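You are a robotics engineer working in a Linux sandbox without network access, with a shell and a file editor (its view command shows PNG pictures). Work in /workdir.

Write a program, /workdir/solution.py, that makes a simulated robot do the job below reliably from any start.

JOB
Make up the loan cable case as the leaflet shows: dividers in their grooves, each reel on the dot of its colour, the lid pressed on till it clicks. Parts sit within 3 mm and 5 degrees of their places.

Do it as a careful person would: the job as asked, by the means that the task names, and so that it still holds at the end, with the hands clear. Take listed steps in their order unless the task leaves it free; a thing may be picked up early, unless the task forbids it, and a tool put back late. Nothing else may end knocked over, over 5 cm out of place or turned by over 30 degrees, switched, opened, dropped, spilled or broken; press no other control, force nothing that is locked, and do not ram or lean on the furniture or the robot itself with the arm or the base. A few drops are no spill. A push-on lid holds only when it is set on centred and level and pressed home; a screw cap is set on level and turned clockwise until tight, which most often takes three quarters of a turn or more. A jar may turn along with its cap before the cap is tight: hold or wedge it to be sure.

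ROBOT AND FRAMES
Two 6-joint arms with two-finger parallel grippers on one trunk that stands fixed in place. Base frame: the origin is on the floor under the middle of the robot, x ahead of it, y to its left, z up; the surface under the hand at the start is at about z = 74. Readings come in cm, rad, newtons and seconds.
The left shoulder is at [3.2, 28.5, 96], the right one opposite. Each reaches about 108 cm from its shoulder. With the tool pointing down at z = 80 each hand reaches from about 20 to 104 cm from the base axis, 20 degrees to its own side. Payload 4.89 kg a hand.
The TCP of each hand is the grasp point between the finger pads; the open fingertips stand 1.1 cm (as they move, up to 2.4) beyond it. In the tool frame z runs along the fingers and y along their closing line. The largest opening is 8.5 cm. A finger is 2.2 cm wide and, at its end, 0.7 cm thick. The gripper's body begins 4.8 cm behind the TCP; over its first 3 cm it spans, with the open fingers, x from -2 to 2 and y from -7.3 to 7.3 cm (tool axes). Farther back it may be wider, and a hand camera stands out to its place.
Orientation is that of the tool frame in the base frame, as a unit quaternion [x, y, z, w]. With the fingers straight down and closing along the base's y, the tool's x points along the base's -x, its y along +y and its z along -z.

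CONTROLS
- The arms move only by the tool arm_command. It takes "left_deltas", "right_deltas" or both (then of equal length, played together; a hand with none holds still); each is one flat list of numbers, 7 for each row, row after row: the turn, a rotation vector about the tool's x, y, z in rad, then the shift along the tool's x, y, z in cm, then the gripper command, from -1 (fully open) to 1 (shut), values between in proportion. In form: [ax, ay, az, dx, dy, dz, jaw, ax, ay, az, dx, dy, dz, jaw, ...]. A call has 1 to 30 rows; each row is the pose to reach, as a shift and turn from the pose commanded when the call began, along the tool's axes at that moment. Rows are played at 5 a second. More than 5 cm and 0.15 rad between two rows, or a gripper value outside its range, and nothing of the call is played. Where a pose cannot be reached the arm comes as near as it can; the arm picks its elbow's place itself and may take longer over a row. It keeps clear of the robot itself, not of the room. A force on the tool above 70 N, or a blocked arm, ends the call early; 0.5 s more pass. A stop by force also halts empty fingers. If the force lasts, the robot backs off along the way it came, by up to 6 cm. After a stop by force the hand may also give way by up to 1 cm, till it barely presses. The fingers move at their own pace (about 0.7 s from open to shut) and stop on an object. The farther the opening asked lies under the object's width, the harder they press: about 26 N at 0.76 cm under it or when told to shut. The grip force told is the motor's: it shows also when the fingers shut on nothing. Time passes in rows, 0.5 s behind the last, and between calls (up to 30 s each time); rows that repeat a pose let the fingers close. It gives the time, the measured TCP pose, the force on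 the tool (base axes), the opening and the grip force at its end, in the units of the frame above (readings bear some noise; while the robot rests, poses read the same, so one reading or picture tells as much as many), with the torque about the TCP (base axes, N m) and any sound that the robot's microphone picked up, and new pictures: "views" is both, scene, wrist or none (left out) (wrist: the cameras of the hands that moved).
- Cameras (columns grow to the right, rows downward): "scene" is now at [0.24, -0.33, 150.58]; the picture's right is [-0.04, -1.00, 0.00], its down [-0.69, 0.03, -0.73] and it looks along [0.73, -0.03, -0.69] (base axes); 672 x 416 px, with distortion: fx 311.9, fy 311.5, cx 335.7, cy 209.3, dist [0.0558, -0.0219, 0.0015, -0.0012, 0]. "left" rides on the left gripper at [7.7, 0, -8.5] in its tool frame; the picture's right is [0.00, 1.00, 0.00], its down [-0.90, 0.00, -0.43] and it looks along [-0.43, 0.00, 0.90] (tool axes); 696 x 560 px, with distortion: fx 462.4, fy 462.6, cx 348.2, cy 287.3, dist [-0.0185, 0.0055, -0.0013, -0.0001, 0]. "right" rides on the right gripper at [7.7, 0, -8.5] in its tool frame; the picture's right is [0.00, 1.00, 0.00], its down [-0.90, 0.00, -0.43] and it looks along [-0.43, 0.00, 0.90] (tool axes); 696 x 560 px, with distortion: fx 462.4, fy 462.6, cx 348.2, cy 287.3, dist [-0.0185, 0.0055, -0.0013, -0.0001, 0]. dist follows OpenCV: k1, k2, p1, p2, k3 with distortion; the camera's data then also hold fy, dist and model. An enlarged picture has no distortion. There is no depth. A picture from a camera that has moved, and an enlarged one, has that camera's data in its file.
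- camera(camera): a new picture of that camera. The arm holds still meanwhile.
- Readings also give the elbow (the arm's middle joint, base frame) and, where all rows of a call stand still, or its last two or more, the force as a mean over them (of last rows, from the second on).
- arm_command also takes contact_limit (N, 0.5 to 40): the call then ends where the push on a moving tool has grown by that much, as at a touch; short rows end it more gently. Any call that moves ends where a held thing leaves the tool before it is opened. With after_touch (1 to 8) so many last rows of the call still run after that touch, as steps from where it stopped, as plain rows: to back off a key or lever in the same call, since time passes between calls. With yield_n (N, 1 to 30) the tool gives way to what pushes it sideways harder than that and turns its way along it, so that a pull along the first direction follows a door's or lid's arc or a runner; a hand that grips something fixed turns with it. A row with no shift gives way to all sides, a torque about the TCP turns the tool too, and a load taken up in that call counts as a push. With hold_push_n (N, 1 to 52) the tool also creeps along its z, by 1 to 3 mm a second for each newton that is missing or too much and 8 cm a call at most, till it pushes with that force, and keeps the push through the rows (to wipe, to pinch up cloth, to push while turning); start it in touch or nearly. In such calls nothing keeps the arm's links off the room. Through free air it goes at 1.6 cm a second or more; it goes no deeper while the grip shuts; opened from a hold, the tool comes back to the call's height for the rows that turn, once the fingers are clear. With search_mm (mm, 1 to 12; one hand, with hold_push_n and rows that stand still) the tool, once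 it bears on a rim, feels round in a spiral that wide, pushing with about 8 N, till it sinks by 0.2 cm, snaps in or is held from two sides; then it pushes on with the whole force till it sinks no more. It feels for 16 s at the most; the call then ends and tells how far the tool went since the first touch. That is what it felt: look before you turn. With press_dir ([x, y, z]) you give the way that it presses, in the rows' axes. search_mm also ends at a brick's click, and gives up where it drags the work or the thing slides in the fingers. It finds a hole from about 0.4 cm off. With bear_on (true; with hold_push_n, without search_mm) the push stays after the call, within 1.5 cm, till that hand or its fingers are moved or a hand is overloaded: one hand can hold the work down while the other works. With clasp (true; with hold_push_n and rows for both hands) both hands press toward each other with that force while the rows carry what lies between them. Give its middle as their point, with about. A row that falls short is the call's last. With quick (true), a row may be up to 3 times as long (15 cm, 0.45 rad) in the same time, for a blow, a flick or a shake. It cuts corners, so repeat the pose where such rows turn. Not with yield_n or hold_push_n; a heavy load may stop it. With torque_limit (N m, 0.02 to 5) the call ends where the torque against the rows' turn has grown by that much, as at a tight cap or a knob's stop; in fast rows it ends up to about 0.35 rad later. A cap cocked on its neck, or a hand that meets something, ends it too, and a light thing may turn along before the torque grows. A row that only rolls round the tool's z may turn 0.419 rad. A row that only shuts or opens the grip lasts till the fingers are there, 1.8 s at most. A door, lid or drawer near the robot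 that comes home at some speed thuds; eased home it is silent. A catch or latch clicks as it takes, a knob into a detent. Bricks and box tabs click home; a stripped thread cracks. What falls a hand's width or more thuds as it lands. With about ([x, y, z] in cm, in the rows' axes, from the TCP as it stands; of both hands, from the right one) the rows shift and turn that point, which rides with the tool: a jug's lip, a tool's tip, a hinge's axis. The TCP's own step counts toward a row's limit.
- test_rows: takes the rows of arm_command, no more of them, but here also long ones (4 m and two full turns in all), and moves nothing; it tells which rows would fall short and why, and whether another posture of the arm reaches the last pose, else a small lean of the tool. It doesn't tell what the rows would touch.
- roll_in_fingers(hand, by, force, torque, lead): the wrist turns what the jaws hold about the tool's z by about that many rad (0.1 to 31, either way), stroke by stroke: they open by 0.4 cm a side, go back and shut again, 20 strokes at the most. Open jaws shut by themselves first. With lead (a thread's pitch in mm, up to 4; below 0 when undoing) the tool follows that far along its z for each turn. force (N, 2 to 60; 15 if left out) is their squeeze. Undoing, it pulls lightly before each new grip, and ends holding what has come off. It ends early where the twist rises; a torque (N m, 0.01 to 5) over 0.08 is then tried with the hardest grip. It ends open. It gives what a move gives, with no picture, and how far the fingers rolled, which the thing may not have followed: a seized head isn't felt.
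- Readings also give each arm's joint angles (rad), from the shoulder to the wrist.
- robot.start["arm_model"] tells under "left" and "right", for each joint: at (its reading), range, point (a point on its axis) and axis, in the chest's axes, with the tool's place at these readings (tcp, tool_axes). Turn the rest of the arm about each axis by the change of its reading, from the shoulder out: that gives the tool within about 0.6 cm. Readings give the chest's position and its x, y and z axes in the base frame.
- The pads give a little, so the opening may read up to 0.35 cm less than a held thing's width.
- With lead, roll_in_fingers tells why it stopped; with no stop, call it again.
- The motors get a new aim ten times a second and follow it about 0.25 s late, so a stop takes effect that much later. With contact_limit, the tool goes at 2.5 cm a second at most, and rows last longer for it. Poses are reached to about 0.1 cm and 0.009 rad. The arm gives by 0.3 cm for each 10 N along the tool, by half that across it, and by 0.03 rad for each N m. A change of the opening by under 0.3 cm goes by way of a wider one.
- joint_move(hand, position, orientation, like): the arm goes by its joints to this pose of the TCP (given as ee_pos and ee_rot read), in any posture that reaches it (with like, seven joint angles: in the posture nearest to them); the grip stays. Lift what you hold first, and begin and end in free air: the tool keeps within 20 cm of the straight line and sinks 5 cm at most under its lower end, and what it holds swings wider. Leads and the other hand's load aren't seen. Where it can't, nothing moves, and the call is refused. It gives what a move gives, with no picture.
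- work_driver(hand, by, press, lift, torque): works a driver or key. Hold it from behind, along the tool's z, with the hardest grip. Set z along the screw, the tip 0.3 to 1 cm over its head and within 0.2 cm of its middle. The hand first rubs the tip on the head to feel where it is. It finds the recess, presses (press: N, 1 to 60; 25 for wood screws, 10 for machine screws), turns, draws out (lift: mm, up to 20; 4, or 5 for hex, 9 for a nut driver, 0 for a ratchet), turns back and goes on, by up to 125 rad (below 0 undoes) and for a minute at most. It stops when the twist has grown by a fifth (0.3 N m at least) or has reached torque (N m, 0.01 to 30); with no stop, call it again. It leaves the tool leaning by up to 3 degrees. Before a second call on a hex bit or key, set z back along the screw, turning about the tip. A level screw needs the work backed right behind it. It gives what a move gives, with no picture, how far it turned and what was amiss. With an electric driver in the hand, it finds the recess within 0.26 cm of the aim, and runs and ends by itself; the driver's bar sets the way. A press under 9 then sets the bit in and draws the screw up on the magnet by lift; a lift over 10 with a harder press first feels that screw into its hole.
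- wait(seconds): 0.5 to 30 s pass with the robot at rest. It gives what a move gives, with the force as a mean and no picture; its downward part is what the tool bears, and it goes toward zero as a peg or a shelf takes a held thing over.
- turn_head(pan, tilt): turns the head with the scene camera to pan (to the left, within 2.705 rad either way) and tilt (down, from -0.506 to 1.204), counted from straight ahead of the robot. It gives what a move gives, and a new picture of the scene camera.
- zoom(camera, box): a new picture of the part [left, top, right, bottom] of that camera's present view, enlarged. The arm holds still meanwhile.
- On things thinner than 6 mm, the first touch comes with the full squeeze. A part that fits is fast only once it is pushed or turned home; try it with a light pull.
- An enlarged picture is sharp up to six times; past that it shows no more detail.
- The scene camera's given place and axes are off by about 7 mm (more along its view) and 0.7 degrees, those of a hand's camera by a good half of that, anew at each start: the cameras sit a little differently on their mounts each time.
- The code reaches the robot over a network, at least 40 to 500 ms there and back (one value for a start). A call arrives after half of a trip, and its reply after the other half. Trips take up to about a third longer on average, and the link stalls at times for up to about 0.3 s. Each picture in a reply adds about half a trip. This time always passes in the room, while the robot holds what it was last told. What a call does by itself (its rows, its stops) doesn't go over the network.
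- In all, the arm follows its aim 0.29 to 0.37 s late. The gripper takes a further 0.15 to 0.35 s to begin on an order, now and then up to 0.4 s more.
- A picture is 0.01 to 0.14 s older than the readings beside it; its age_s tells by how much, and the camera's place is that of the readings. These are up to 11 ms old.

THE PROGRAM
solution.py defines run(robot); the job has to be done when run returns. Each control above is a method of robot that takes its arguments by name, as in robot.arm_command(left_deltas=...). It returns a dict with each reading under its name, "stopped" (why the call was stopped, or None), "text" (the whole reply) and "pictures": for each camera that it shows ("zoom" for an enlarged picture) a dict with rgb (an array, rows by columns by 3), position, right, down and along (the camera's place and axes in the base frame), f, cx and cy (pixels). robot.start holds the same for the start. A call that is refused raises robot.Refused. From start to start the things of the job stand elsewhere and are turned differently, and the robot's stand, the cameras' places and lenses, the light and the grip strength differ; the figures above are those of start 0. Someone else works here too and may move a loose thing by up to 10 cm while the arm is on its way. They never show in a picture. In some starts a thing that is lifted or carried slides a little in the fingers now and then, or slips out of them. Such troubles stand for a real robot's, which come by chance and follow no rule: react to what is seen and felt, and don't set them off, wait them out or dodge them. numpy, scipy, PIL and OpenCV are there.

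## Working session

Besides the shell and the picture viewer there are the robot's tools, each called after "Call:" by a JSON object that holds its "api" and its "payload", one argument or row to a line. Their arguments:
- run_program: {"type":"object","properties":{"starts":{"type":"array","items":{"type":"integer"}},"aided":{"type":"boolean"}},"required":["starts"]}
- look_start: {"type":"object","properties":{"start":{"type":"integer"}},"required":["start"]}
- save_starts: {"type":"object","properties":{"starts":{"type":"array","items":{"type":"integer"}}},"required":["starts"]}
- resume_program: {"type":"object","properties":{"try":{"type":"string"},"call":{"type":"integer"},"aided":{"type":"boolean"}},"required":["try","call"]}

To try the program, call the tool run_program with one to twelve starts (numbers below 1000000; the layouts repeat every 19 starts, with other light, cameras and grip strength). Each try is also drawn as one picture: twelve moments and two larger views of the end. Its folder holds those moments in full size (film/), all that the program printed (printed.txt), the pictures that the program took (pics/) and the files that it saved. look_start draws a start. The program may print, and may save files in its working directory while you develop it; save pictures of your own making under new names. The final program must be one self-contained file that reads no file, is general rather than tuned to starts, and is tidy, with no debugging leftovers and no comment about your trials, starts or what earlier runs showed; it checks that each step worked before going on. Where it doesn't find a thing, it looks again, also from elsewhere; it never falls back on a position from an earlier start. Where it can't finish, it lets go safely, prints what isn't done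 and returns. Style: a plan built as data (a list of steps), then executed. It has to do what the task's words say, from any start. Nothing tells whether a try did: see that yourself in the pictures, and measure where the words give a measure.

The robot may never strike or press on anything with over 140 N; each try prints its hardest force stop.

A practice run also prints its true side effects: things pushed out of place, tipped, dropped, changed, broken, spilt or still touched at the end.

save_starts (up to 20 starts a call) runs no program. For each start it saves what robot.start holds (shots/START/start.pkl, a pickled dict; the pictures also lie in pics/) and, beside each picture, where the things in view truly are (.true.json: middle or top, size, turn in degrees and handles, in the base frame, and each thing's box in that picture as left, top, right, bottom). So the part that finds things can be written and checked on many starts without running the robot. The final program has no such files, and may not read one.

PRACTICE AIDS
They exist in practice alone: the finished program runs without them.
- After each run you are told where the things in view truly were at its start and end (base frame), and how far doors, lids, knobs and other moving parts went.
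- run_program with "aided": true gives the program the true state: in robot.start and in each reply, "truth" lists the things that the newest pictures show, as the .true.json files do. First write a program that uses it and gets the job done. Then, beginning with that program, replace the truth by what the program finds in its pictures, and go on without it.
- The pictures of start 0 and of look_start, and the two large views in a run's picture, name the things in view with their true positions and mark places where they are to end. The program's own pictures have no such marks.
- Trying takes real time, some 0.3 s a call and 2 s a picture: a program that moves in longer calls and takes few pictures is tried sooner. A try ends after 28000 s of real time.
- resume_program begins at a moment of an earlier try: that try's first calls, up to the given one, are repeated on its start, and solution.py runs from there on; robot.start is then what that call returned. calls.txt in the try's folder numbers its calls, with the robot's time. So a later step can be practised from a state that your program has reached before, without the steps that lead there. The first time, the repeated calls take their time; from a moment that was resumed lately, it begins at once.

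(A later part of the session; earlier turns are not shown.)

View /workdir/runs/013_start12/film.png

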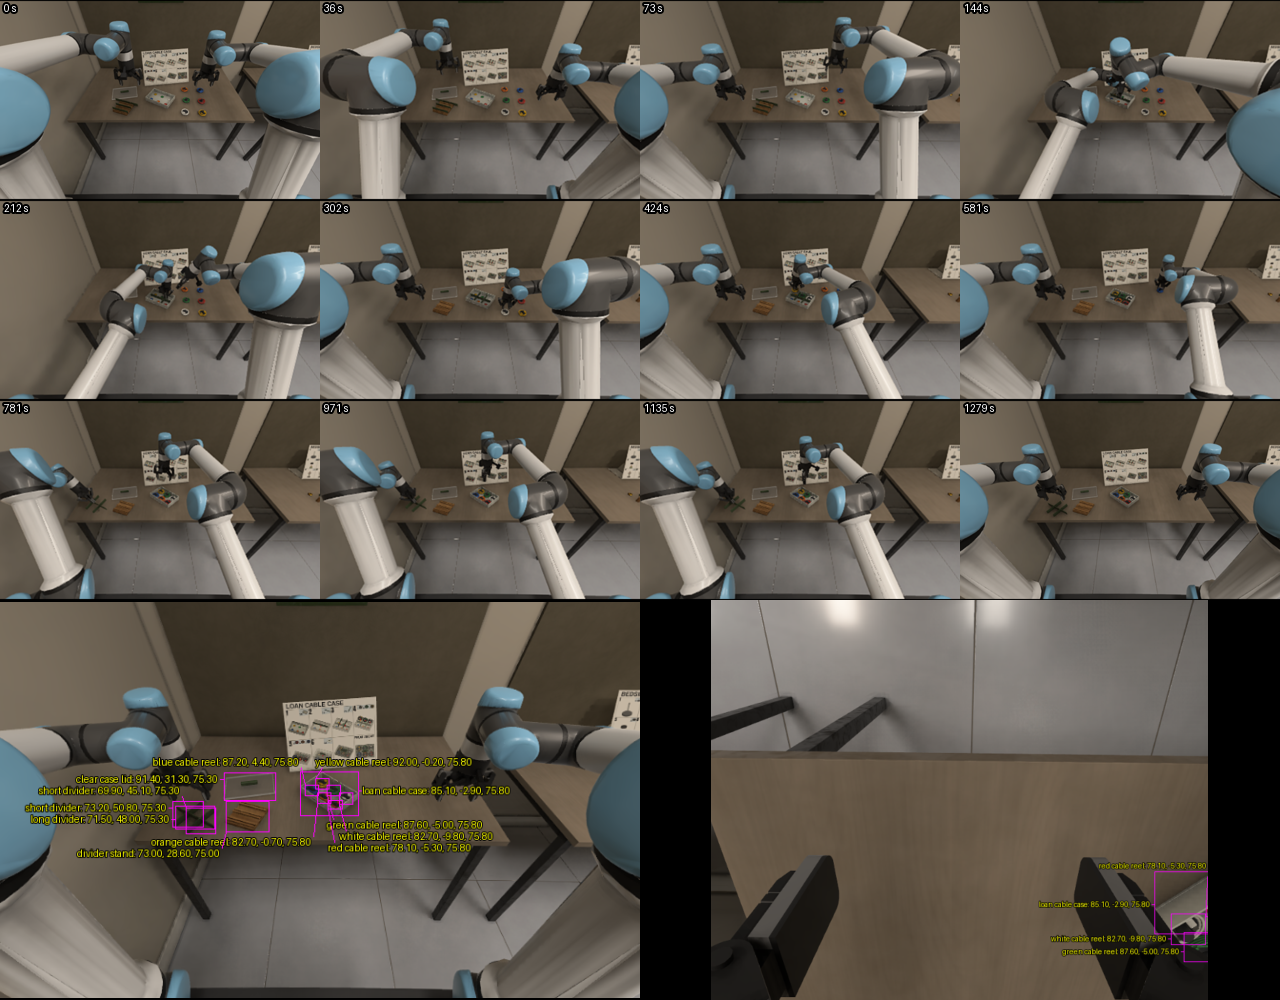

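```bash
cd /workdir/dev && wc -l *.py && cat a_core.py
```

```text
   727 a_core.py
   221 b_arm.py
    46 base.py
   578 c_job.py
    14 col.py
    32 col2.py
    32 e2.py
    68 e3.py
    94 e4.py
    27 e5.py
     5 ed.py
    18 final_err.py
    46 m1.py
    29 m2.py
     7 m3.py
    13 m4.py
    31 mk_resume.py
    10 mont.py
   458 old_a_core.py
    15 sumry.py
    10 t_a.py
     9 t_c.py
     7 t_c2.py
    28 t_cal.py
    20 t_d.py
    51 t_dim.py
    26 t_g.py
    18 t_l2.py
    18 t_lid.py
     8 t_m.py
    18 t_r.py
    15 t_reel.py
    31 t_s.py
     7 t_w.py
    15 t_w2.py
    18 t_z.py
    81 tl.py
    31 vis0.py
    14 x_resume.py
    79 z_dev.py
  2975 total
"""Make up the loan cable case: dividers into their grooves, reels onto their dots, lid pressed on.

Lengths are in cm, angles in degrees unless they are rotation vectors, poses are 4x4 matrices.
Every thing is modelled by boxes and cylinders. It is found by trying many poses against the
colours in the hand cameras' pictures, and then measured by fitting the model's edges to them.
"""
from collections import namedtuple
from functools import cache, cached_property
from itertools import islice, product

import cv2
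import numpy as np
from numpy.linalg import inv, norm
from scipy.ndimage import gaussian_filter1d
from scipy.spatial.distance import cdist
from scipy.spatial.transform import Rotation

# ---------------------------------------------------------------- poses

X, Y, Z = np.eye(3)


def pose(at=(0, 0, 0), axes=np.eye(3)):
    matrix = np.eye(4)
    matrix[:3, :3], matrix[:3, 3] = axes, at
    return matrix


def turn(axis, degrees):
    return pose(axes=Rotation.from_rotvec(np.radians(degrees) * np.asarray(axis, float)).as_matrix())


def rotvec(matrix):
    return Rotation.from_matrix(matrix[:3, :3]).as_rotvec()


def nudge(steps):
    """The pose, or poses, of a shift (first three numbers) and a rotation vector (last three)."""
    matrices = np.tile(np.eye(4), steps.shape[:-1] + (1, 1))
    matrices[..., :3, :3], matrices[..., :3, 3] = Rotation.from_rotvec(steps[..., 3:]).as_matrix(), steps[..., :3]
    return matrices


def moved(matrix, by):
    return pose(by) @ matrix


def apply(matrix, points):
    return points @ matrix[:3, :3].T + matrix[:3, 3]


def unit(vectors):
    return vectors / np.maximum(norm(vectors, axis=-1, keepdims=True), 1e-9)


def wrap(degrees):
    return (degrees + 180) % 360 - 180


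def bearing(vector):
    return np.degrees(np.arctan2(vector[1], vector[0]))


def angle(a, b):
    return np.degrees(np.arccos(np.clip(a @ b, -1, 1)))


def gap(a, b):
    """Distance and angle between two poses."""
    return norm(a[:3, 3] - b[:3, 3]), np.degrees(norm(rotvec(inv(a) @ b)))


def close(a, b, distance, degrees):
    return all(np.less_equal(gap(a, b), (distance, degrees)))


# ---------------------------------------------------------------- shapes

TABLE, NEAR_EDGE = 74.0, 58.0
CASE_HALF, CASE_HEIGHT, WALL, FLOOR, PITCH = np.array([10.11, 6.8]), 3.6, 0.26, 0.4, 6.66
DIVIDER_HEIGHT, DIVIDER_THICKNESS, LONG, SHORT = 2.6, 0.3, 19.5, 12.9
REEL_RADIUS, REEL_BODY, REEL_HEIGHT, HUB_RADIUS = 2.88, 1.7, 2.9, 0.8
LID_TOP, LID_SEAT, HANDLE_HALF = 0.95, 2.9, (3.5, 0.6)
DOTS = {"white": (1, 1), "green": (0, 1), "yellow": (-1, 1), "red": (1, -1), "orange": (0, -1), "blue": (-1, -1)}
SAME, REVERSED = np.eye(4), turn(Z, 180)

Piece = namedtuple("Piece", "round centre half paint")
Patches = namedtuple("Patches", "points normals areas paints")


def box(x, y, z, paint):
    """A box; each extent is a (from, to) pair or a half width about zero."""
    spans = np.array([sorted(s) if np.ndim(s) else (-s, s) for s in (x, y, z)], float)
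    return Piece(False, spans.mean(1), np.diff(spans)[:, 0] / 2, paint)


def disc(radius, z, paint, at=(0, 0)):
    return Piece(True, np.array([*at, np.mean(z)]), np.array([radius, radius, (z[1] - z[0]) / 2]), paint)


class Shape:
    """A rigid set of painted boxes and upright cylinders.

    `hues` are the paints by which it is found, `traced` those whose outlines are measured,
    and `twins` the turns after which it looks nearly the same.
    """

    def __init__(self, pieces, hues=(), traced=(), twins=(SAME,)):
        self.pieces, self.hues, self.traced, self.twins = pieces, hues, traced, twins
        self.round, self.centre, self.half, self.paint = map(np.array, zip(*pieces))
        self.low, self.high = (self.centre - self.half).min(0), (self.centre + self.half).max(0)
        self.middle, self.radius = (self.low + self.high) / 2, norm(self.high - self.low) / 2
        self.corners = np.array(list(product(*zip(self.low, self.high))))

    def cast(self, origin, rays):
        """Depth and paint of the first piece along each ray."""
        start, rays = origin - self.centre, np.where(abs(rays) < 1e-9, 1e-9, rays)
        enter, leave = -np.inf, np.inf
        for k in range(3):
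            middle, reach = -start[:, k] / rays[:, k, None], self.half[:, k] / abs(rays[:, k, None])
            enter, leave = np.maximum(enter, middle - reach), np.minimum(leave, middle + reach)
        if self.round.any():
            flat, start, radius = rays[:, :2], start[self.round, :2], self.half[self.round, 0]
            a = (flat ** 2).sum(1, keepdims=True)
            middle = -flat @ start.T / a
            square = middle ** 2 - ((start ** 2).sum(1) - radius ** 2) / a
            reach = np.where(square > 0, np.sqrt(abs(square)), -1)
            enter[:, self.round] = np.maximum(enter[:, self.round], middle - reach)
            leave[:, self.round] = np.minimum(leave[:, self.round], middle + reach)
        enter[(enter > leave) | (enter < 0)] = np.inf
        return enter.min(1), self.paint[enter.argmin(1)]

    def distances(self, points):
        """Distance of each point from each piece; below zero inside it."""
        offset = points[:, None] - self.centre
        excess = abs(offset) - self.half
        excess[:, self.round, 0] = norm(offset[:, self.round, :2], axis=2) - self.half[self.round, 0]
        excess[:, self.round, 1] = -np.inf
        return norm(np.maximum(excess, 0), axis=2) + np.minimum(excess.max(2), 0)

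    def wires(self, spacing, paints):
        """Points along the edges of the pieces with these paints, with their tangents and paints."""
        found = []
        for piece in (piece for piece in self.pieces if piece.paint in paints):
            levels = (1,) if piece.half[2] < 0.03 else (-1, 1)
            if piece.round:
                count = max(20, int(2 * np.pi * piece.half[0] / spacing))
                for level, a in product(levels, np.linspace(0, 2 * np.pi, count, endpoint=False)):
                    found.append((piece.centre + piece.half * (np.cos(a), np.sin(a), level),
                                  (-np.sin(a), np.cos(a), 0), piece.paint))
                continue
            for along in range(len(levels) + 1):
                count = int(np.ceil(2 * piece.half[along] / spacing))
                spots = [(-1, 1), (-1, 1), levels]
                spots[along] = (np.arange(count) + 0.5) * 2 / count - 1
                found += [(piece.centre + piece.half * s, np.eye(3)[along], piece.paint) for s in product(*spots)]
        return tuple(map(np.array, zip(*found)))

    @cached_property
    def edges(self):
        return self.wires(0.3 if self.radius > 5 else 0.2, self.traced)

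    @cached_property
    def skin(self):
        """Points that stand for the shape when it is tested against others."""
        return self.wires(0.4, self.paint)[0]

    @cached_property
    def patches(self):
        """Small patches of the surface in the shape's hues."""
        points = np.random.default_rng(0).uniform(self.low - 0.1, self.high + 0.1, (40000, 3))
        points = points[abs(self.distances(points).min(1) - 0.05) < 0.05]
        paints = self.paint[self.distances(points).argmin(1)]
        area = np.prod(self.high - self.low + 0.2) / 40000 / 0.1
        found = []
        for paint in self.hues:
            some = points[paints == paint][:max(12, 140 // len(self.hues))]
            slopes = [self.distances(some + d).min(1) - self.distances(some - d).min(1) for d in np.eye(3) * 1e-3]
            found.append((some, unit(np.transpose(slopes)),
                          np.full(len(some), area * (paints == paint).sum() / len(some)), np.full(len(some), paint)))
        return Patches(*map(np.concatenate, zip(*found)))


def frame(half, width, z, paint):
    """Four bars round a rectangle."""
    return ([box((s * half[0], s * (half[0] - width)), half[1], z, paint) for s in (-1, 1)]
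            + [box(half[0] - width, (s * half[1], s * (half[1] - width)), z, paint) for s in (-1, 1)])


def cell(colour):
    return np.array(DOTS[colour]) * (PITCH, PITCH / 2)


def case_shape():
    pieces = frame(CASE_HALF, WALL, (0, CASE_HEIGHT - 0.01), "wall")
    pieces += frame(CASE_HALF, WALL, (CASE_HEIGHT - 0.01, CASE_HEIGHT), "rim")
    pieces.append(box(*(CASE_HALF - WALL), (0, FLOOR), "grey"))
    for end, side in product((-1, 1), (-1, 1)):
        rib, depth = side * np.array([0.19, 0.4]), end * (CASE_HALF - WALL - [[0], [0.32]])
        pieces.append(box(depth[:, 0], rib, (FLOOR, 3), "wall"))
        pieces += [box(rib + x, depth[:, 1], (FLOOR, 3), "wall") for x in (-PITCH / 2, PITCH / 2)]
    for colour in DOTS:
        pieces += [disc(1.34, (FLOOR, FLOOR + 0.02), "outline", cell(colour)),
                   disc(1.2, (FLOOR, FLOOR + 0.03), colour, cell(colour))]
    return Shape(pieces, ("grey", *DOTS), ("rim", "outline"), (SAME, REVERSED))


def divider_shape(length, notches, notched_edge):
    """A plate along x with z up and its origin in the middle, notched from the top (1) or bottom (-1)."""
    cuts = [-length / 2, *(x + s * 0.22 for x in notches for s in (-1, 1)), length / 2]
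    y, z = DIVIDER_THICKNESS / 2, DIVIDER_HEIGHT / 2
    pieces = [box(span, y, z, "olive") for span in zip(cuts[::2], cuts[1::2])]
    pieces += [box((x - 0.22, x + 0.22), y, (0, -notched_edge * z), "olive") for x in notches]
    return Shape(pieces, ("olive",), ("olive",), (SAME, turn(X, 180)))


def reel_shape(colour):
    """A coil round a hub, with both plugs on top pointing along -x."""
    pieces = [disc(REEL_RADIUS, (0, 0.25), "dark"), disc(2.8, (0.25, 0.55), "dark"), disc(2.85, (0.55, 1.34), colour),
              disc(2.11, (1.33, 1.34), colour), disc(2.11, (0.55, 1.35), "dark"),
              disc(HUB_RADIUS, (1.35, REEL_HEIGHT), "dark"), box((1.2, 2.4), 1.6, (1.35, 1.55), "vague")]
    for y in ((0.91, 1.97), (-0.94, -1.81)):
        pieces += [box((-0.38, 1.2), y, (1.58, 1.67), colour), box((-1.2, -0.38), y, (1.58, 1.65), "metal")]
    return Shape(pieces, (colour, "dark"), (colour,), [turn(Z, spin) for spin in range(0, 360, 15)])


CASE = case_shape()
LONG_DIVIDER = divider_shape(LONG, (-PITCH / 2, PITCH / 2), 1)
SHORT_DIVIDER = divider_shape(SHORT, (0,), -1)
LID = Shape([*frame((10.49, 7.17), 0.33, (0.05, 0.75), "clear"), box(10.16, 6.84, (0.05, 0.75), "glass"),
             box(3.45, 0.65, (1.15, 2.5), "olive")], ("clear", "olive"), ("clear", "olive"))
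STAND = Shape([box(6, 6, (0, 1.2), "wood")]
              + [box(6, (y + s * 0.25, y + s * 0.9), (1.2, 2), "wood") for y in (-4.5, 0, 4.5) for s in (-1, 1)],
              ("wood",), ("wood",), [turn(Z, spin) for spin in range(0, 360, 90)])


def tip_length(opening):
    """How far the fingertips stand beyond the TCP."""
    return float(np.interp(opening, (0, 2, 3, 4.3, 6.4, 7.5, 8.5), (2.4, 2.38, 2.32, 2.2, 1.8, 1.5, 1.1)))


@cache
def hand_shape(opening):
    tip, inner = tip_length(opening), opening / 2
    pieces = [box(3.8, 4.4, (-16, -7), "vague"), disc(5.5, (-30, -16), "vague"),
              box((3.8, 10), 2.5, (-12, -8.8), "vague")]
    for s in (-1, 1):
        pieces += [box(1.1, (s * inner, s * (inner + 0.7)), (tip - 3.8, tip), "vague"),
                   box(1.1, (s * (inner + 0.7), s * (inner + 1.3)), (tip - 3.8, tip - 1.3), "vague"),
                   box(1.6, (s * (inner + 0.1), s * (inner + 2.4)), (tip - 6, tip - 3.8), "vague"),
                   box(2, (s * 0.6, s * (inner / 3 + 5.9)), (-9, tip - 6), "vague")]
    return Shape(pieces)


class Thing:
    """A shape and where it is believed to be. A thing with a host rides with that host."""

    def __init__(self, name, shape, at=None, upright=False):
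        self.name, self.shape, self.local, self.upright, self.host = name, shape, at, upright, None

    @property
    def pose(self):
        return self.local if self.host is None else self.host.pose @ self.local

    @pose.setter
    def pose(self, matrix):
        self.local = matrix if self.host is None else inv(self.host.pose) @ matrix

    @property
    def known(self):
        return self.local is not None and (self.host is None or self.host.known)

    @property
    def middle(self):
        return apply(self.pose, self.shape.middle)

    def ride(self, host):
        matrix, self.host = self.pose, host
        self.pose = matrix

    def at(self, matrix):
        """The same thing, imagined at another pose."""
        return Thing(self.name, self.shape, matrix)

    def heights(self):
        return apply(self.pose, self.shape.skin)[:, 2]


def clearance(movers, obstacles, limit=1.0):
    """The least distance between two groups of things, if it is under the limit."""
    least = limit
    for a, b in product(movers, obstacles):
        if norm(a.middle - b.middle) < a.shape.radius + b.shape.radius + limit:
            for p, q in ((a, b), (b, a)):
                points = apply(inv(q.pose) @ p.pose, p.shape.skin)
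                points = points[((points > q.shape.low - least) & (points < q.shape.high + least)).all(1)]
                least = q.shape.distances(points).min(initial=least)
    return least


# ---------------------------------------------------------------- pictures

TABLE_TINT = np.array([1.105, 1.0, 0.89])
# paint: windows of hue (degrees), saturation and brightness, from the logarithms of the colour ratios
PALETTE = {
    "red": ((-20, 24), (0.4, 9), (-1.8, 9)),
    "orange": ((32, 69), (0.72, 9), (-0.75, 9)),
    "yellow": ((72, 94), (0.8, 9), (-1.2, 9)),
    "green": ((130, 170), (0.5, 9), (-1.8, 9)),
    "blue": ((205, 262), (0.33, 9), (-1.8, 9)),
    "olive": ((80, 140), (0.16, 0.8), (-1.9, 0.6)),
    "wood": ((36, 72), (0.33, 1.3), (-2.2, 0.9)),
    "white": (None, (-9, 0.11), (0.25, 9)),
    "grey": (None, (-9, 0.1), (-0.7, 9)),
    "clear": (None, (-9, 0.1), (0, 9)),
    "dark": (None, (-9, 0.35), (-9, -0.25)),
}
# paints that tell less than others, since much else looks like them
FAINT = {"grey": 0.08, "dark": 0.3, "clear": 0.25, "wood": 0.5}
PALE = ("white", "grey", "clear", "rim", "wall")
# what a paint may look like in shadow, on a part that is in the hand or in the case
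SHADED = {"white": "grey"}
# paints that are told from their surroundings by being brighter (1) or darker (-1)
CONTRAST = {"rim": 1, "clear": 1, "white": 1, "outline": -1}


def window(values, span, softness):
    return np.clip(np.minimum(values - span[0], span[1] - values) / softness + 0.5, 0, 1)
< truncated lines 371-493 >
... steps = np.arange(-np.ceil(span.max()) - 3, np.ceil(span.max()) + 3.1, 0.5)
    spots = pixels[:, None] + normals[:, None] * steps[:, None]
    beside = normals[:, None, ::-1] * (1, -1)

    def profile(image, rows):
        maps = [(spots[rows] + k * beside[rows]).astype(np.float32) for k in (-1, 0, 1)]
        return sum(cv2.remap(image, m, None, cv2.INTER_LINEAR, borderMode=cv2.BORDER_REPLICATE) for m in maps) / 3

    slope = gaussian_filter1d(profile(view.rgb, slice(None)) / view.balance, 1.4, axis=1, order=1) * 2
    strength = np.zeros(slope.shape[:2])
    for paint in set(paints):
        rows = paints == paint
        if paint in CONTRAST:
            strength[rows] = np.maximum(-CONTRAST[paint] * slope[rows].mean(2), 0)
        else:
            drop = -gaussian_filter1d(profile(view.mask(paint), rows), 4, axis=1, order=1) * 10
            strength[rows] = norm(slope[rows], axis=2) * np.clip(2 * drop - 0.4, 0, 1)
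    peak = (strength >= np.roll(strength, 1, 1)) & (strength > np.roll(strength, -1, 1))
    score = np.sqrt(strength) * peak * np.maximum(1 - (steps / span[:, None]) ** 2, 0)
    rows, best = np.arange(len(points)), np.clip(score.argmax(1), 1, len(steps) - 2)
    before, top, after = (strength[rows, best + k] for k in (-1, 0, 1))
    offset = steps[best] + 0.25 * np.clip((after - before) / np.maximum(2 * top - before - after, 1e-6), -1, 1)
    weights = np.clip(top / 0.025 - 0.3, 0, 1) * (score[rows, best] > 0)
    return Marks(points, pixels + normals * offset[:, None], normals, weights)


def misfit(view, marks, change, camera):
    """How far each mark lies from its outline point, in pixels, once that has moved by `change`."""
    return ((view.pixels(apply(inv(camera) @ change, marks.points)) - marks.pixels) * marks.normals).sum(1)


def solve(residuals, weights, prior, freedom, scale):
    """Robust least squares for a small step; `prior` and `freedom` say where it is expected."""
    step = np.zeros(len(freedom))
    base = residuals(step)
    jacobian = np.column_stack([(residuals(d) - base) / 1e-4 for d in np.eye(len(step)) * 1e-4])
    for _ in range(8):
        # Neighbouring edge points share their errors, so each counts as a fraction of a reading.
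        trust = 0.25 * weights / (1 + ((base + jacobian @ step) / scale) ** 2) ** 2
        normal = jacobian.T @ (jacobian * trust[:, None]) + np.diag(freedom ** -2.0)
        step = np.linalg.solve(normal, prior / freedom ** 2 - jacobian.T @ (trust * base))
    return step


def spread(shift, degrees, upright=False):
    """Expected errors of a pose along and about its own axes. An upright thing neither rises nor leans."""
    return np.repeat([shift, np.radians(degrees)], 3) * ((1, 1, 1e-5, 1e-5, 1e-5, 1) if upright else 1)


def fit(members, views, others, freedom=None, pivot=None):
    """Move the first member, with those that ride on it, till their edges lie on the pictures' edges.

    `freedom` tells how far it may be off along and about the axes of `pivot`, by default its own.
    """
    thing, start = members[0], members[0].pose
    freedom = spread(0.6, 6, thing.upright) if freedom is None else freedom
    pivot, total = start if pivot is None else pivot, np.zeros(6)
    for reach in (0.6, 0.35, 0.2, 0.12):
        marks, back = [find_marks(view, members, others, reach) for view in views], start @ inv(thing.pose)
        weights = np.concatenate([m.weights for m in marks])
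        if weights.sum() < 8:
            return Fit(0, 0)

        def residuals(step):
            change = pivot @ nudge(total + step) @ inv(pivot) @ back
            return np.concatenate([misfit(view, m, change, view.pose) for view, m in zip(views, marks)])

        step = solve(residuals, weights, -total, freedom, 1 + 14 * reach)
        left, total = abs(residuals(step)), total + step
        thing.pose = pivot @ nudge(total) @ inv(pivot) @ start
    allowed = [0.09 * view.focal[0] / norm(m.points - view.pose[:3, 3], axis=1) for view, m in zip(views, marks)]
    agreeing = weights @ (left < np.maximum(1.5, np.concatenate(allowed)))
    return Fit(agreeing / len(weights), agreeing)


def calibrate(views, mount, case):
    """Find how a camera really sits on its hand, from views of the case out of several directions."""
    start, freedom = mount, np.r_[spread(0.5, 0.8), spread(3, 10, upright=True)]
    for reach in (0.9, 0.7, 0.4, 0.2, 0.12, 0.12):
        marks, now = [find_marks(view, [case], [], reach) for view in views], case.pose
        weights = np.concatenate([m.weights for m in marks])

        def residuals(step):
            seat, change = mount @ nudge(step[:6]), now @ nudge(step[6:]) @ inv(now)
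            return np.concatenate([misfit(view, m, change, view.carrier @ seat) for view, m in zip(views, marks)])

        back = inv(mount) @ start
        step = solve(residuals, weights, np.r_[back[:3, 3], rotvec(back), np.zeros(6)], freedom, 1 + 14 * reach)
        agreeing = weights * (abs(residuals(step)) < 1.5)
        mount, case.pose = mount @ nudge(step[:6]), now @ nudge(step[6:])
        for view in views:
            view.pose = view.carrier @ mount
    shares = np.split(agreeing, np.cumsum([len(m.weights) for m in marks])[:-1])
    return mount, min(share.sum() / max(len(share), 1) for share in shares)


# ---------------------------------------------------------------- finding by colour

RANDOM = np.random.default_rng(0)
COARSE = 3


def likeness(members, views, others):
    """How well the pixels that the members should cover match their paints: the share, and their area in cm²."""
    matched = covered = 0.0
    corners = np.vstack([apply(member.pose, member.shape.corners) for member in members])
    for view in views:
        outline = view.project(corners)
        low, high = np.clip([outline.min(0), outline.max(0)], 0, view.size - 1).astype(int)
        step = int(np.sqrt(np.prod(high - low) / (500 * members[0].shape.radius))) + 1
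        pixels = lattice(low, high, step).reshape(-1, 2)
        depth, paints, index = view.cast(pixels, members + others)
        for paint in {hue for member in members for hue in member.shape.hues}:
            mine = (paints == paint) & (index < len(members))
            areas = (step * depth[mine] / view.focal[0]) ** 2 * FAINT.get(paint, 1)
            mask = view.mask(SHADED.get(paint, paint) if members[0].host else paint)
            matched += areas @ mask[pixels[mine, 1], pixels[mine, 0]]
            covered += areas.sum()
    return matched / max(covered, 1), covered


def likely_twins(members, views, others):
    """Of the poses in which the first member looks nearly the same, the best match and its best distinct rival."""
    thing, start = members[0], members[0].pose

    def share(twin):
        thing.pose = twin
        return likeness(members, views, others)[0]

    best, *rest = sorted(start @ np.array(thing.shape.twins), key=share, reverse=True)
    thing.pose = start
    return [best] + [twin for twin in rest if gap(best, twin)[1] > 60][:1]


def group_patches(members):
    """The members' patches in the frame of the first one, without those that riders cover."""
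    found, placed = [], [members[0].at(SAME)] + [rider.at(rider.local) for rider in members[1:]]
    for member in placed:
        points, normals, areas, paints = member.shape.patches
        keep = (normals @ member.pose[2, :3] > -0.5) | (not members[0].upright)
        for other in (other for other in placed if other is not member):
            keep &= other.shape.distances(apply(inv(other.pose) @ member.pose, points)).min(1) > 0.1
        found.append((apply(member.pose, points[keep]), normals[keep] @ member.pose[:3, :3].T,
                      areas[keep] * [FAINT.get(paint, 1) for paint in paints[keep]], paints[keep]))
    return Patches(*map(np.concatenate, zip(*found)))


class Evidence:
    """What a view says for and against each paint, on a coarse grid, given the things already known."""

    def __init__(self, view, paints, others):
        grid = lattice((1, 1), view.size, COARSE)
        self.view, self.grid = view, grid
        self.depth, known, _ = (a.reshape(grid.shape[:2]) for a in view.cast(grid.reshape(-1, 2), others))
        gains = [cv2.blur(2 * view.mask(paint) - 1, (COARSE, COARSE))[1::COARSE, 1::COARSE] for paint in paints]
        explained = [cv2.dilate(np.uint8(np.isin(known, PALE if paint in PALE else paint)), np.ones((3, 3)))
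                     for paint in paints]
        self.gains = np.where(explained, np.minimum(gains, 0), gains)
        span = int(8 * view.focal[0] / (view.pose[2, 3] - TABLE) / COARSE)
        for gain in (gain for gain, paint in zip(self.gains, paints) if paint in ("white", "clear", "dark")):
            # A broad pale or dark area is paper or floor, not a part.
            gain[(cv2.blur(np.maximum(gain, 0), (span, span)) > 0.5) & (gain > 0)] = 0

    def score(self, poses, patches, kinds):
        poses = inv(self.view.pose) @ poses
        turns = poses[:, :3, :3].transpose(0, 2, 1)
        points = patches.points @ turns + poses[:, None, :3, 3]
        facing = -np.einsum("ijk,ijk->ij", patches.normals @ turns, points)
        pixels, depth = self.view.pixels(points), np.maximum(points[..., 2], 3)
        u, v = np.moveaxis(np.clip(pixels / COARSE, 0, np.array(self.depth.shape[::-1]) - 1).astype(int), -1, 0)
        seen = self.view.inside(pixels) & (facing > 0) & (depth < self.depth[v, u] + 0.3)
        scale = (self.view.pose[2, 3] - TABLE) ** 2
        return (self.gains[kinds, v, u] * seen * facing / depth ** 3) @ patches.areas * scale


def first_guesses(evidence, patches, kinds, thing):
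    """Poses that each put some patch behind some pixel of that patch's paint."""
    guesses = []
    for e in evidence:
        fringes = [(gain > 0.5) & (cv2.erode(gain, np.ones((7, 7))) < 0) for gain in e.gains]
        usable = np.any(fringes, (1, 2))[kinds] & ~np.isin(patches.paints, ("grey", "clear", "dark"))
        if not usable.any():
            continue
        chosen = RANDOM.choice(np.flatnonzero(usable), 1500 if thing.upright else 3000)
        pixels = np.zeros((len(chosen), 2))
        for kind in set(kinds[chosen]):
            pixels[kinds[chosen] == kind] = RANDOM.choice(e.grid[fringes[kind]], (kinds[chosen] == kind).sum())
        tumbled, raised = (RANDOM.random((2, len(chosen))) < 0.5) & (not thing.upright)
        angles = RANDOM.uniform(-180, 180, (len(chosen), 3)) * np.where(tumbled[:, None], (1, 0.08, 1), (1, 0, 0))
        poses = np.tile(SAME, (len(chosen), 1, 1))
        poses[:, :3, :3] = Rotation.from_euler("ZYX", angles, degrees=True).as_matrix()
        offsets = np.einsum("ijk,ik->ij", poses[:, :3, :3], patches.points[chosen])
        lowest = (poses[:, 2, :3] @ thing.shape.corners.T).min(1)
        heights = TABLE + offsets[:, 2] - lowest + raised * RANDOM.uniform(-0.5, 4, len(chosen))
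        poses[:, :3, 3] = e.view.at_height(pixels, heights) - offsets
        guesses.append(poses)
    return np.concatenate(guesses) if guesses else np.zeros((0, 4, 4))


def fittest(poses, scores, count):
    """The best of these poses, no more than half of them from any one place."""
    chosen = []
    for i in np.argsort(-scores)[:800]:
        if len(chosen) < count and 2 * (norm(poses[chosen, :2, 3] - poses[i, :2, 3], axis=1) < 6).sum() < count:
            chosen.append(i)
    return poses[chosen]


def candidates(members, views, others):
    """The few poses of the first member that best explain the pictures' colours, by climbing from many guesses."""
    thing, patches = members[0], group_patches(members)
    paints, kinds = np.unique(patches.paints, return_inverse=True)
    evidence = [Evidence(view, paints, others) for view in views]

    def score(poses):
        ahead, _, height = (poses[:, :3, :3] @ thing.shape.middle + poses[:, :3, 3] - (NEAR_EDGE, 0, TABLE)).T
        chunks = np.array_split(poses, len(poses) // 300 + 1)
        total = np.concatenate([sum(e.score(chunk, patches, kinds) for e in evidence) for chunk in chunks])
        return np.where((ahead > 0) & (height > -0.3) & (height < 8), total * (1 - 0.04 * height), -np.inf)

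    poses = first_guesses(evidence, patches, kinds, thing)
    if not len(poses):
        return []
    scores, centre = score(poses), pose(thing.shape.middle)
    for keep, size in zip(np.geomspace(72, 8, 16).astype(int), np.geomspace(1, 0.15, 16)):
        poses = fittest(poses, scores, keep)
        steps = RANDOM.normal(size=(len(poses), 30, 6)) * (RANDOM.random((len(poses), 30, 6)) < 0.6)
        steps[:, 0] = 0
        extent = thing.shape.high - thing.shape.low
        levers = np.sqrt(extent @ extent - extent ** 2) / 2
        steps *= size * spread(1, np.degrees(1), thing.upright) / np.r_[1, 1, 1, levers]
        brood = poses[:, None] @ centre @ nudge(steps.reshape(-1, 6)).reshape(-1, 30, 4, 4) @ inv(centre)
        marks = score(brood.reshape(-1, 4, 4)).reshape(-1, 30)
        poses, scores = brood[np.arange(len(brood)), marks.argmax(1)], marks.max(1)
    found = []
    for i in np.argsort(-scores):
        if scores[i] > max(0.5 * scores.max(), 0) and not any(close(poses[i], other, 0.7, 12) for other in found):
            found.append(poses[i])
    return found


def measure(members, views, others, freedom=None, pivot=None):
    """Fit the first member to the pictures near where it is believed to be. Gives its merit, 0 if it is not there."""
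    thing, start = members[0], members[0].pose
    support, count = fit(members, views, others, freedom, pivot)
    share, area = likeness(members, views, others)
    NOTE("measure", thing, support, count, share, area)  # DEV
    if count > 40 and support > 0.55 and support + share > 1.3:
        return area * share * support ** 2
    thing.pose = start
    return 0


def best_of(guesses, members, views, others, freedom=None, pivot=None):
    """Measure the first member near each guess and keep the best. Tells whether one was good."""
    thing, start, found = members[0], members[0].local, []
    for thing.pose in guesses:
        found.append((measure(members, views, others, freedom, pivot), thing.local))
    merit, best = max(found, key=lambda pair: pair[0], default=(0, None))
    thing.local = best if merit else start
    return merit > 0


def identify(guesses, members, views, others):
    """The same, for guesses that may have taken the thing for one of its twins."""
    thing, start, twins = members[0], members[0].local, []
    for thing.pose in guesses:
        if fit(members, views, others).support > 0.3:
            twins += likely_twins(members, views, others)
    thing.local = start
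    return best_of(twins, members, views, others)


def search(members, views, others):
    """Look for the first member where it was, and anywhere else in the pictures."""
    guesses = [members[0].pose] if members[0].known else []
    return identify(guesses + candidates(members, views, others), members, views, others)
```

```bash
cd /workdir/dev && cat b_arm.py
```

```text
# ---------------------------------------------------------------- arms

FULL_OPENING = 8.5
CAMERA_SLOPE = 25.5
MOUNT = pose((7.69, 0, -8.45)) @ turn(Z, 90) @ turn(X, -CAMERA_SLOPE)
# The leaflet stands at the back of the table; the hands pass this x only to fetch what lies beyond it.
BACK = 100
UPPER_ARM, FOREARM, LINK_RADIUS = 42.5, 39.2, 6.5

Posture = namedtuple("Posture", "heading roll joints reachable")


class Mishap(Exception):
    """Something did not go as planned; the step may be tried again."""


def hand_turn(yaw, pitch=0):
    """Fingers down, with the camera looking towards `yaw`; a pitch below zero leans the fingers that way."""
    return turn(Z, yaw) @ turn(Y, 180 + pitch)


def yaw_and_lean(tool):
    """Split a tool's orientation into a yaw and a rotation vector that leans it."""
    level = turn(unit(np.cross(tool[:3, 2], -Z)), angle(tool[:3, 2], -Z)) @ tool
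    yaw = bearing(-level[:3, 0])
    return yaw, rotvec(inv(hand_turn(yaw)) @ tool)


def withdrawn(tool, distance):
    return tool @ pose((0, 0, -distance))


class Arm:
    """One arm: what it can reach, where it is commanded to be (`aim`) and where it is (`hand`)."""

    def __init__(self, robot, side):
        self.robot, self.side, self.sign = robot, side, 1 if side == "left" else -1
        self.shoulder = np.array([6, 42 * self.sign, 96])
        self.home = moved(hand_turn(0), (58, 38 * self.sign, 98))
        self.hand, self.other = Thing("hand", None), None
        self.load, self.grasp, self.source, self.setbacks = None, None, None, 0
        self.mount, self.balance, self.opening = MOUNT, None, FULL_OPENING
        self.read(robot.start)
        self.aim = self.hand.pose

    def read(self, reply):
        side = self.side
        self.width, self.force, self.text = reply[f"{side}_gripper_width"], reply[f"{side}_ft_force"], reply["text"]
        self.hand.shape = hand_shape(round(self.width, 1))
        self.hand.pose = pose(reply[f"{side}_ee_pos"], Rotation.from_quat(reply[f"{side}_ee_rot"]).as_matrix())

    def holds(self):
        return self.width > self.grasp.width - min(0.5, self.grasp.width / 2)

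    def bodies(self, tool):
        """The hand and its load with the tool at this pose."""
        return [self.hand.at(tool)] + ([self.load.at(tool @ self.load.local)] if self.load else [])

    def extent(self, tools):
        """Lowest z and greatest x of the hand and its load, for each of these tool poses."""
        points = np.vstack([apply(body.pose, body.shape.skin) for body in self.bodies(SAME)]).T
        return ((tools[..., 2, :3] @ points).min(-1) + tools[..., 2, 3],
                (tools[..., 0, :3] @ points).max(-1) + tools[..., 0, 3])

    def posture(self, tools):
        """How the arm stands with its tool at each of these poses."""
        x, y, z, at = np.moveaxis(np.asarray(tools)[..., :3, :], -1, 0)
        wrist = at - 24.2 * z
        dx, dy, _ = np.moveaxis(wrist - self.shoulder, -1, 0)
        heading = np.arctan2(dy, dx) + self.sign * np.arcsin(13.4 / np.maximum(np.hypot(dx, dy), 14))
        ahead = np.stack([np.cos(heading), np.sin(heading), 0 * heading], -1)
        link = np.cross(z, np.cross(Z, ahead))
        knuckle = wrist - 10 * unit(link)
        out, up = ((knuckle - self.shoulder) * ahead).sum(-1), knuckle[..., 2] - self.shoulder[2]
        roll = np.degrees(np.arctan2((y * link).sum(-1), -(x * link).sum(-1)))
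        reachable = ((out > 22) & (np.hypot(out, up) < 80.8) & (abs(roll) < 168) & (norm(link, axis=-1) > 0.45)
                     & (np.minimum(wrist[..., 2], knuckle[..., 2]) > TABLE + 12))
        span = np.clip(np.hypot(out, up), 10, 81)
        lift = np.arctan2(up, out) + np.arccos((span ** 2 + UPPER_ARM ** 2 - FOREARM ** 2) / (2 * span * UPPER_ARM))
        elbow, forearm_end = (self.shoulder + a[..., None] * ahead + b[..., None] * Z
                              for a, b in ((UPPER_ARM * np.cos(lift), UPPER_ARM * np.sin(lift)), (out, up)))
        return Posture(np.degrees(heading), roll, (elbow, forearm_end, knuckle, wrist, at - 16 * z), reachable)

    def reaches(self, *tools):
        return self.posture(tools).reachable.all()

    def outline(self, tool):
        """Points along the middle of the arm's links, and points on the hand."""
        joints = self.posture(tool).joints
        return np.linspace(joints[:-1], joints[1:], 8).reshape(-1, 3), apply(tool, self.hand.shape.skin[::12])

    def apart(self, tool, other_tool, margin):
        """Whether the arms keep clear of each other with their tools at these poses."""
        (links, hand), (other_links, other_hand) = self.outline(tool), self.other.outline(other_tool)
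        return (cdist(links, other_links).min() > 2 * LINK_RADIUS + margin
                and min(cdist(links, other_hand).min(), cdist(hand, other_links).min()) > LINK_RADIUS + margin
                and clearance(self.bodies(tool), self.other.bodies(other_tool), margin) >= margin)

    def line(self, start, end, stride):
        """Poses from `start` straight to `end`, turning about the vertical the way that the wrist can."""
        (yaw, lean), (end_yaw, end_lean) = yaw_and_lean(start), yaw_and_lean(end)
        posture = self.posture([start, end])
        sweep = np.diff(posture.heading - posture.roll)[0]
        sweep += wrap(end_yaw - yaw - sweep)
        shift = end[:3, 3] - start[:3, 3]
        count = int(max(norm(shift) / stride, (np.radians(abs(sweep)) + norm(end_lean - lean)) / 0.12)) + 1
        return np.array([moved(hand_turn(yaw + t * sweep) @ nudge(np.r_[0, 0, 0, lean + t * (end_lean - lean)]),
                               start[:3, 3] + t * shift) for t in np.linspace(0, 1, count + 1)])

    def route(self, goal, floor, margin):
        """A way to the goal that rises till all is above `floor`, crosses and comes down; None if there is none."""
        stride = 2.5 if self.load else 4
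        back = max(BACK, *self.extent(np.array([self.aim, goal]))[1]) + 0.5
        inward = unit((self.shoulder - (self.aim[:3, 3] + goal[:3, 3]) / 2) * (1, 1, 0))
        for detour in (0, 7, 14, 24):
            corners = [self.aim, goal]
            if detour:
                turning_place = (self.aim[:3, 3] + goal[:3, 3]) / 2 + detour * inward
                corners[1:1] = [pose(turning_place, corner[:3, :3]) for corner in corners]
            across = np.concatenate([self.line(a, b, stride)[:-1] for a, b in zip(corners, corners[1:])] + [[goal]])
            lowest, farthest = self.extent(across)
            across[:, 2, 3] += np.maximum(floor - lowest, 0)
            posture = self.posture(across)
            if (posture.reachable[1:].all() and abs(np.diff(posture.roll)).max() < 60 and farthest.max() < back
                    and all(self.apart(tool, self.other.aim, margin) for tool in across[1:])):
                rise, descent = self.line(self.aim, across[0], 1.5), self.line(across[-1], goal, 1.5)
                return np.concatenate([rise[1:], across[1:], descent[1:]])
        return None

    def play(self, path, pressing=False, **limits):
        """Follow these poses. Tells whether a touch ended the move; any other stop is a mishap."""
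        for rows in np.array_split(np.array(path), (len(path) + 23) // 24):
            jaw = 1 - 2 * self.opening / FULL_OPENING
            deltas = [float(n) for row in inv(self.aim) @ rows for n in (*rotvec(row), *row[:3, 3], jaw)]
            reply = self.robot.arm_command(**{f"{self.side}_deltas": deltas}, **limits)
            self.read(reply)
            start, self.aim, stop = self.aim, rows[-1], reply["stopped"]
            NOTE("play", self, len(rows), limits, stop)  # DEV
            if stop and "row's line" in stop:
                way = unit(self.aim[:3, 3] - start[:3, 3])
                self.aim = moved(self.aim, way * (way @ (self.hand.pose[:3, 3] - self.aim[:3, 3])))
                return True
            if stop or "out of reach" in self.text or not (pressing or close(self.aim, self.hand.pose, 1.2, 4)):
                self.aim = self.hand.pose
                raise Mishap(f"the {self.side} arm stopped short: {stop or 'it could not follow'}")
        return False

    def slide(self, goal, stride=1.5):
        self.play(self.line(self.aim, goal, stride)[1:])

    def feel(self, goal, force, stride=0.35):
        """Move straight and slowly, without turning. Tells whether a touch ended the move."""
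        return self.play(self.line(self.aim, pose(goal[:3, 3], self.aim[:3, :3]), stride)[1:], contact_limit=force)

    def set_fingers(self, opening):
        self.opening = opening
        self.play([self.aim] * 3)

    def settle_at(self, goal):
        """Bring the tool exactly to a pose. Friction leaves the same error each time it comes from the same side."""
        aim = goal
        for _ in range(3):
            outset = moved(aim, (-0.3, 0.5, 1.2)) @ turn(unit(np.ones(3)), 1.2)
            self.play([*self.line(self.aim, outset, 1)[1:], outset, *self.line(outset, aim, 0.4)[1:], aim, aim])
            error = inv(self.hand.pose) @ goal
            NOTE("settle", error[:3, 3], np.degrees(rotvec(error)))  # DEV
            if close(error, SAME, 0.07, 0.4):
                return
            aim = aim @ nudge(0.9 * np.r_[error[:3, 3], rotvec(error)])


# ---------------------------------------------------------------- grasps

# All in the part's frame: `tool` is the hand once it has shut, `entry` the hand as it comes in.
# A `flush` grasp needs the fingertips right down on what the part lies on.
Grasp = namedtuple("Grasp", "tool entry width opening cost flush")


def grasp(face, tips, yaw, pitch, width, room, cost, skew=0, flush=False):
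    """A grasp from above in the frame `face`, with the fingertips' lowest corners down to the point `tips`."""
    corner = np.clip(pitch / 20, -1, 1) * 0.6
    rise = (1.1 - abs(corner)) * abs(np.sin(np.radians(pitch)))
    anchor = face @ pose(np.add(tips, (0, 0, rise))) @ hand_turn(yaw, pitch)
    back = pose((corner, 0, -tip_length(width)))
    return Grasp(anchor @ back, anchor @ turn(X, skew) @ back, width, min(width + room, FULL_OPENING),
                 cost + abs(pitch) / 8 + abs(skew) / 4, flush)


@cache
def divider_grasps(length):
    found = []
    spots = [x for x in np.arange(-8.8, 9, 1.1) if abs(x) < length / 2 - 0.9]
    for edge, yaw, x in product((0, 180), (0, 180), spots):
        cost, top = abs(x) / 2, DIVIDER_HEIGHT / 2
        leans = [(0, 0), (12, 0), (-12, 0), (24, 0), (-24, 0), (45, 0), (-45, 0), (0, 20), (0, -20)]
        for (pitch, skew), (depth, room, extra) in product(leans, ((1.55, 2.1, 0), (0.9, 1.3, 3))):
            found.append(grasp(turn(X, edge), (x, 0, top - depth), yaw, pitch, DIVIDER_THICKNESS, room,
                               cost + extra, skew))
        for pitch, skew, depth in ((0, 0, 0.7), (0, 15, 0.7), (0, -15, 0.7), (0, 0, 0), (15, 0, 0), (-15, 0, 0)):
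            found.append(grasp(turn(X, edge + 90), (x, 0, -depth - 0.1), yaw, pitch, DIVIDER_HEIGHT, 1.0,
                               cost + 6 - depth, skew, flush=not depth))
    return found


@cache
def reel_grasps():
    found = [grasp(SAME, (0, 0, REEL_BODY + 0.15), yaw, pitch, 2 * HUB_RADIUS, 1.6, 0)
             for yaw, pitch in product(range(0, 360, 10), range(-32, 33, 8))]
    for spin, tumble, depth in product(range(0, 360, 30), range(0, 360, 20), (0.6, 1.4)):
        face = pose((0, 0, REEL_BODY / 2)) @ turn(Z, spin) @ turn(Y, tumble)
        found.append(grasp(face, (0, 0, -depth), 0, 0, 2 * REEL_RADIUS, 1.4, 9 - depth))
    return found


@cache
def lid_grasps():
    return [grasp(SAME, (0, 0, LID_TOP + 0.3), yaw, pitch, width, 1.6, cost)
            for yaws, width, cost in (((90, 270), 2 * HANDLE_HALF[0], 0), ((0, 180), 2 * HANDLE_HALF[1], 4))
            for yaw, pitch in product(yaws, range(-32, 33, 8))]
```

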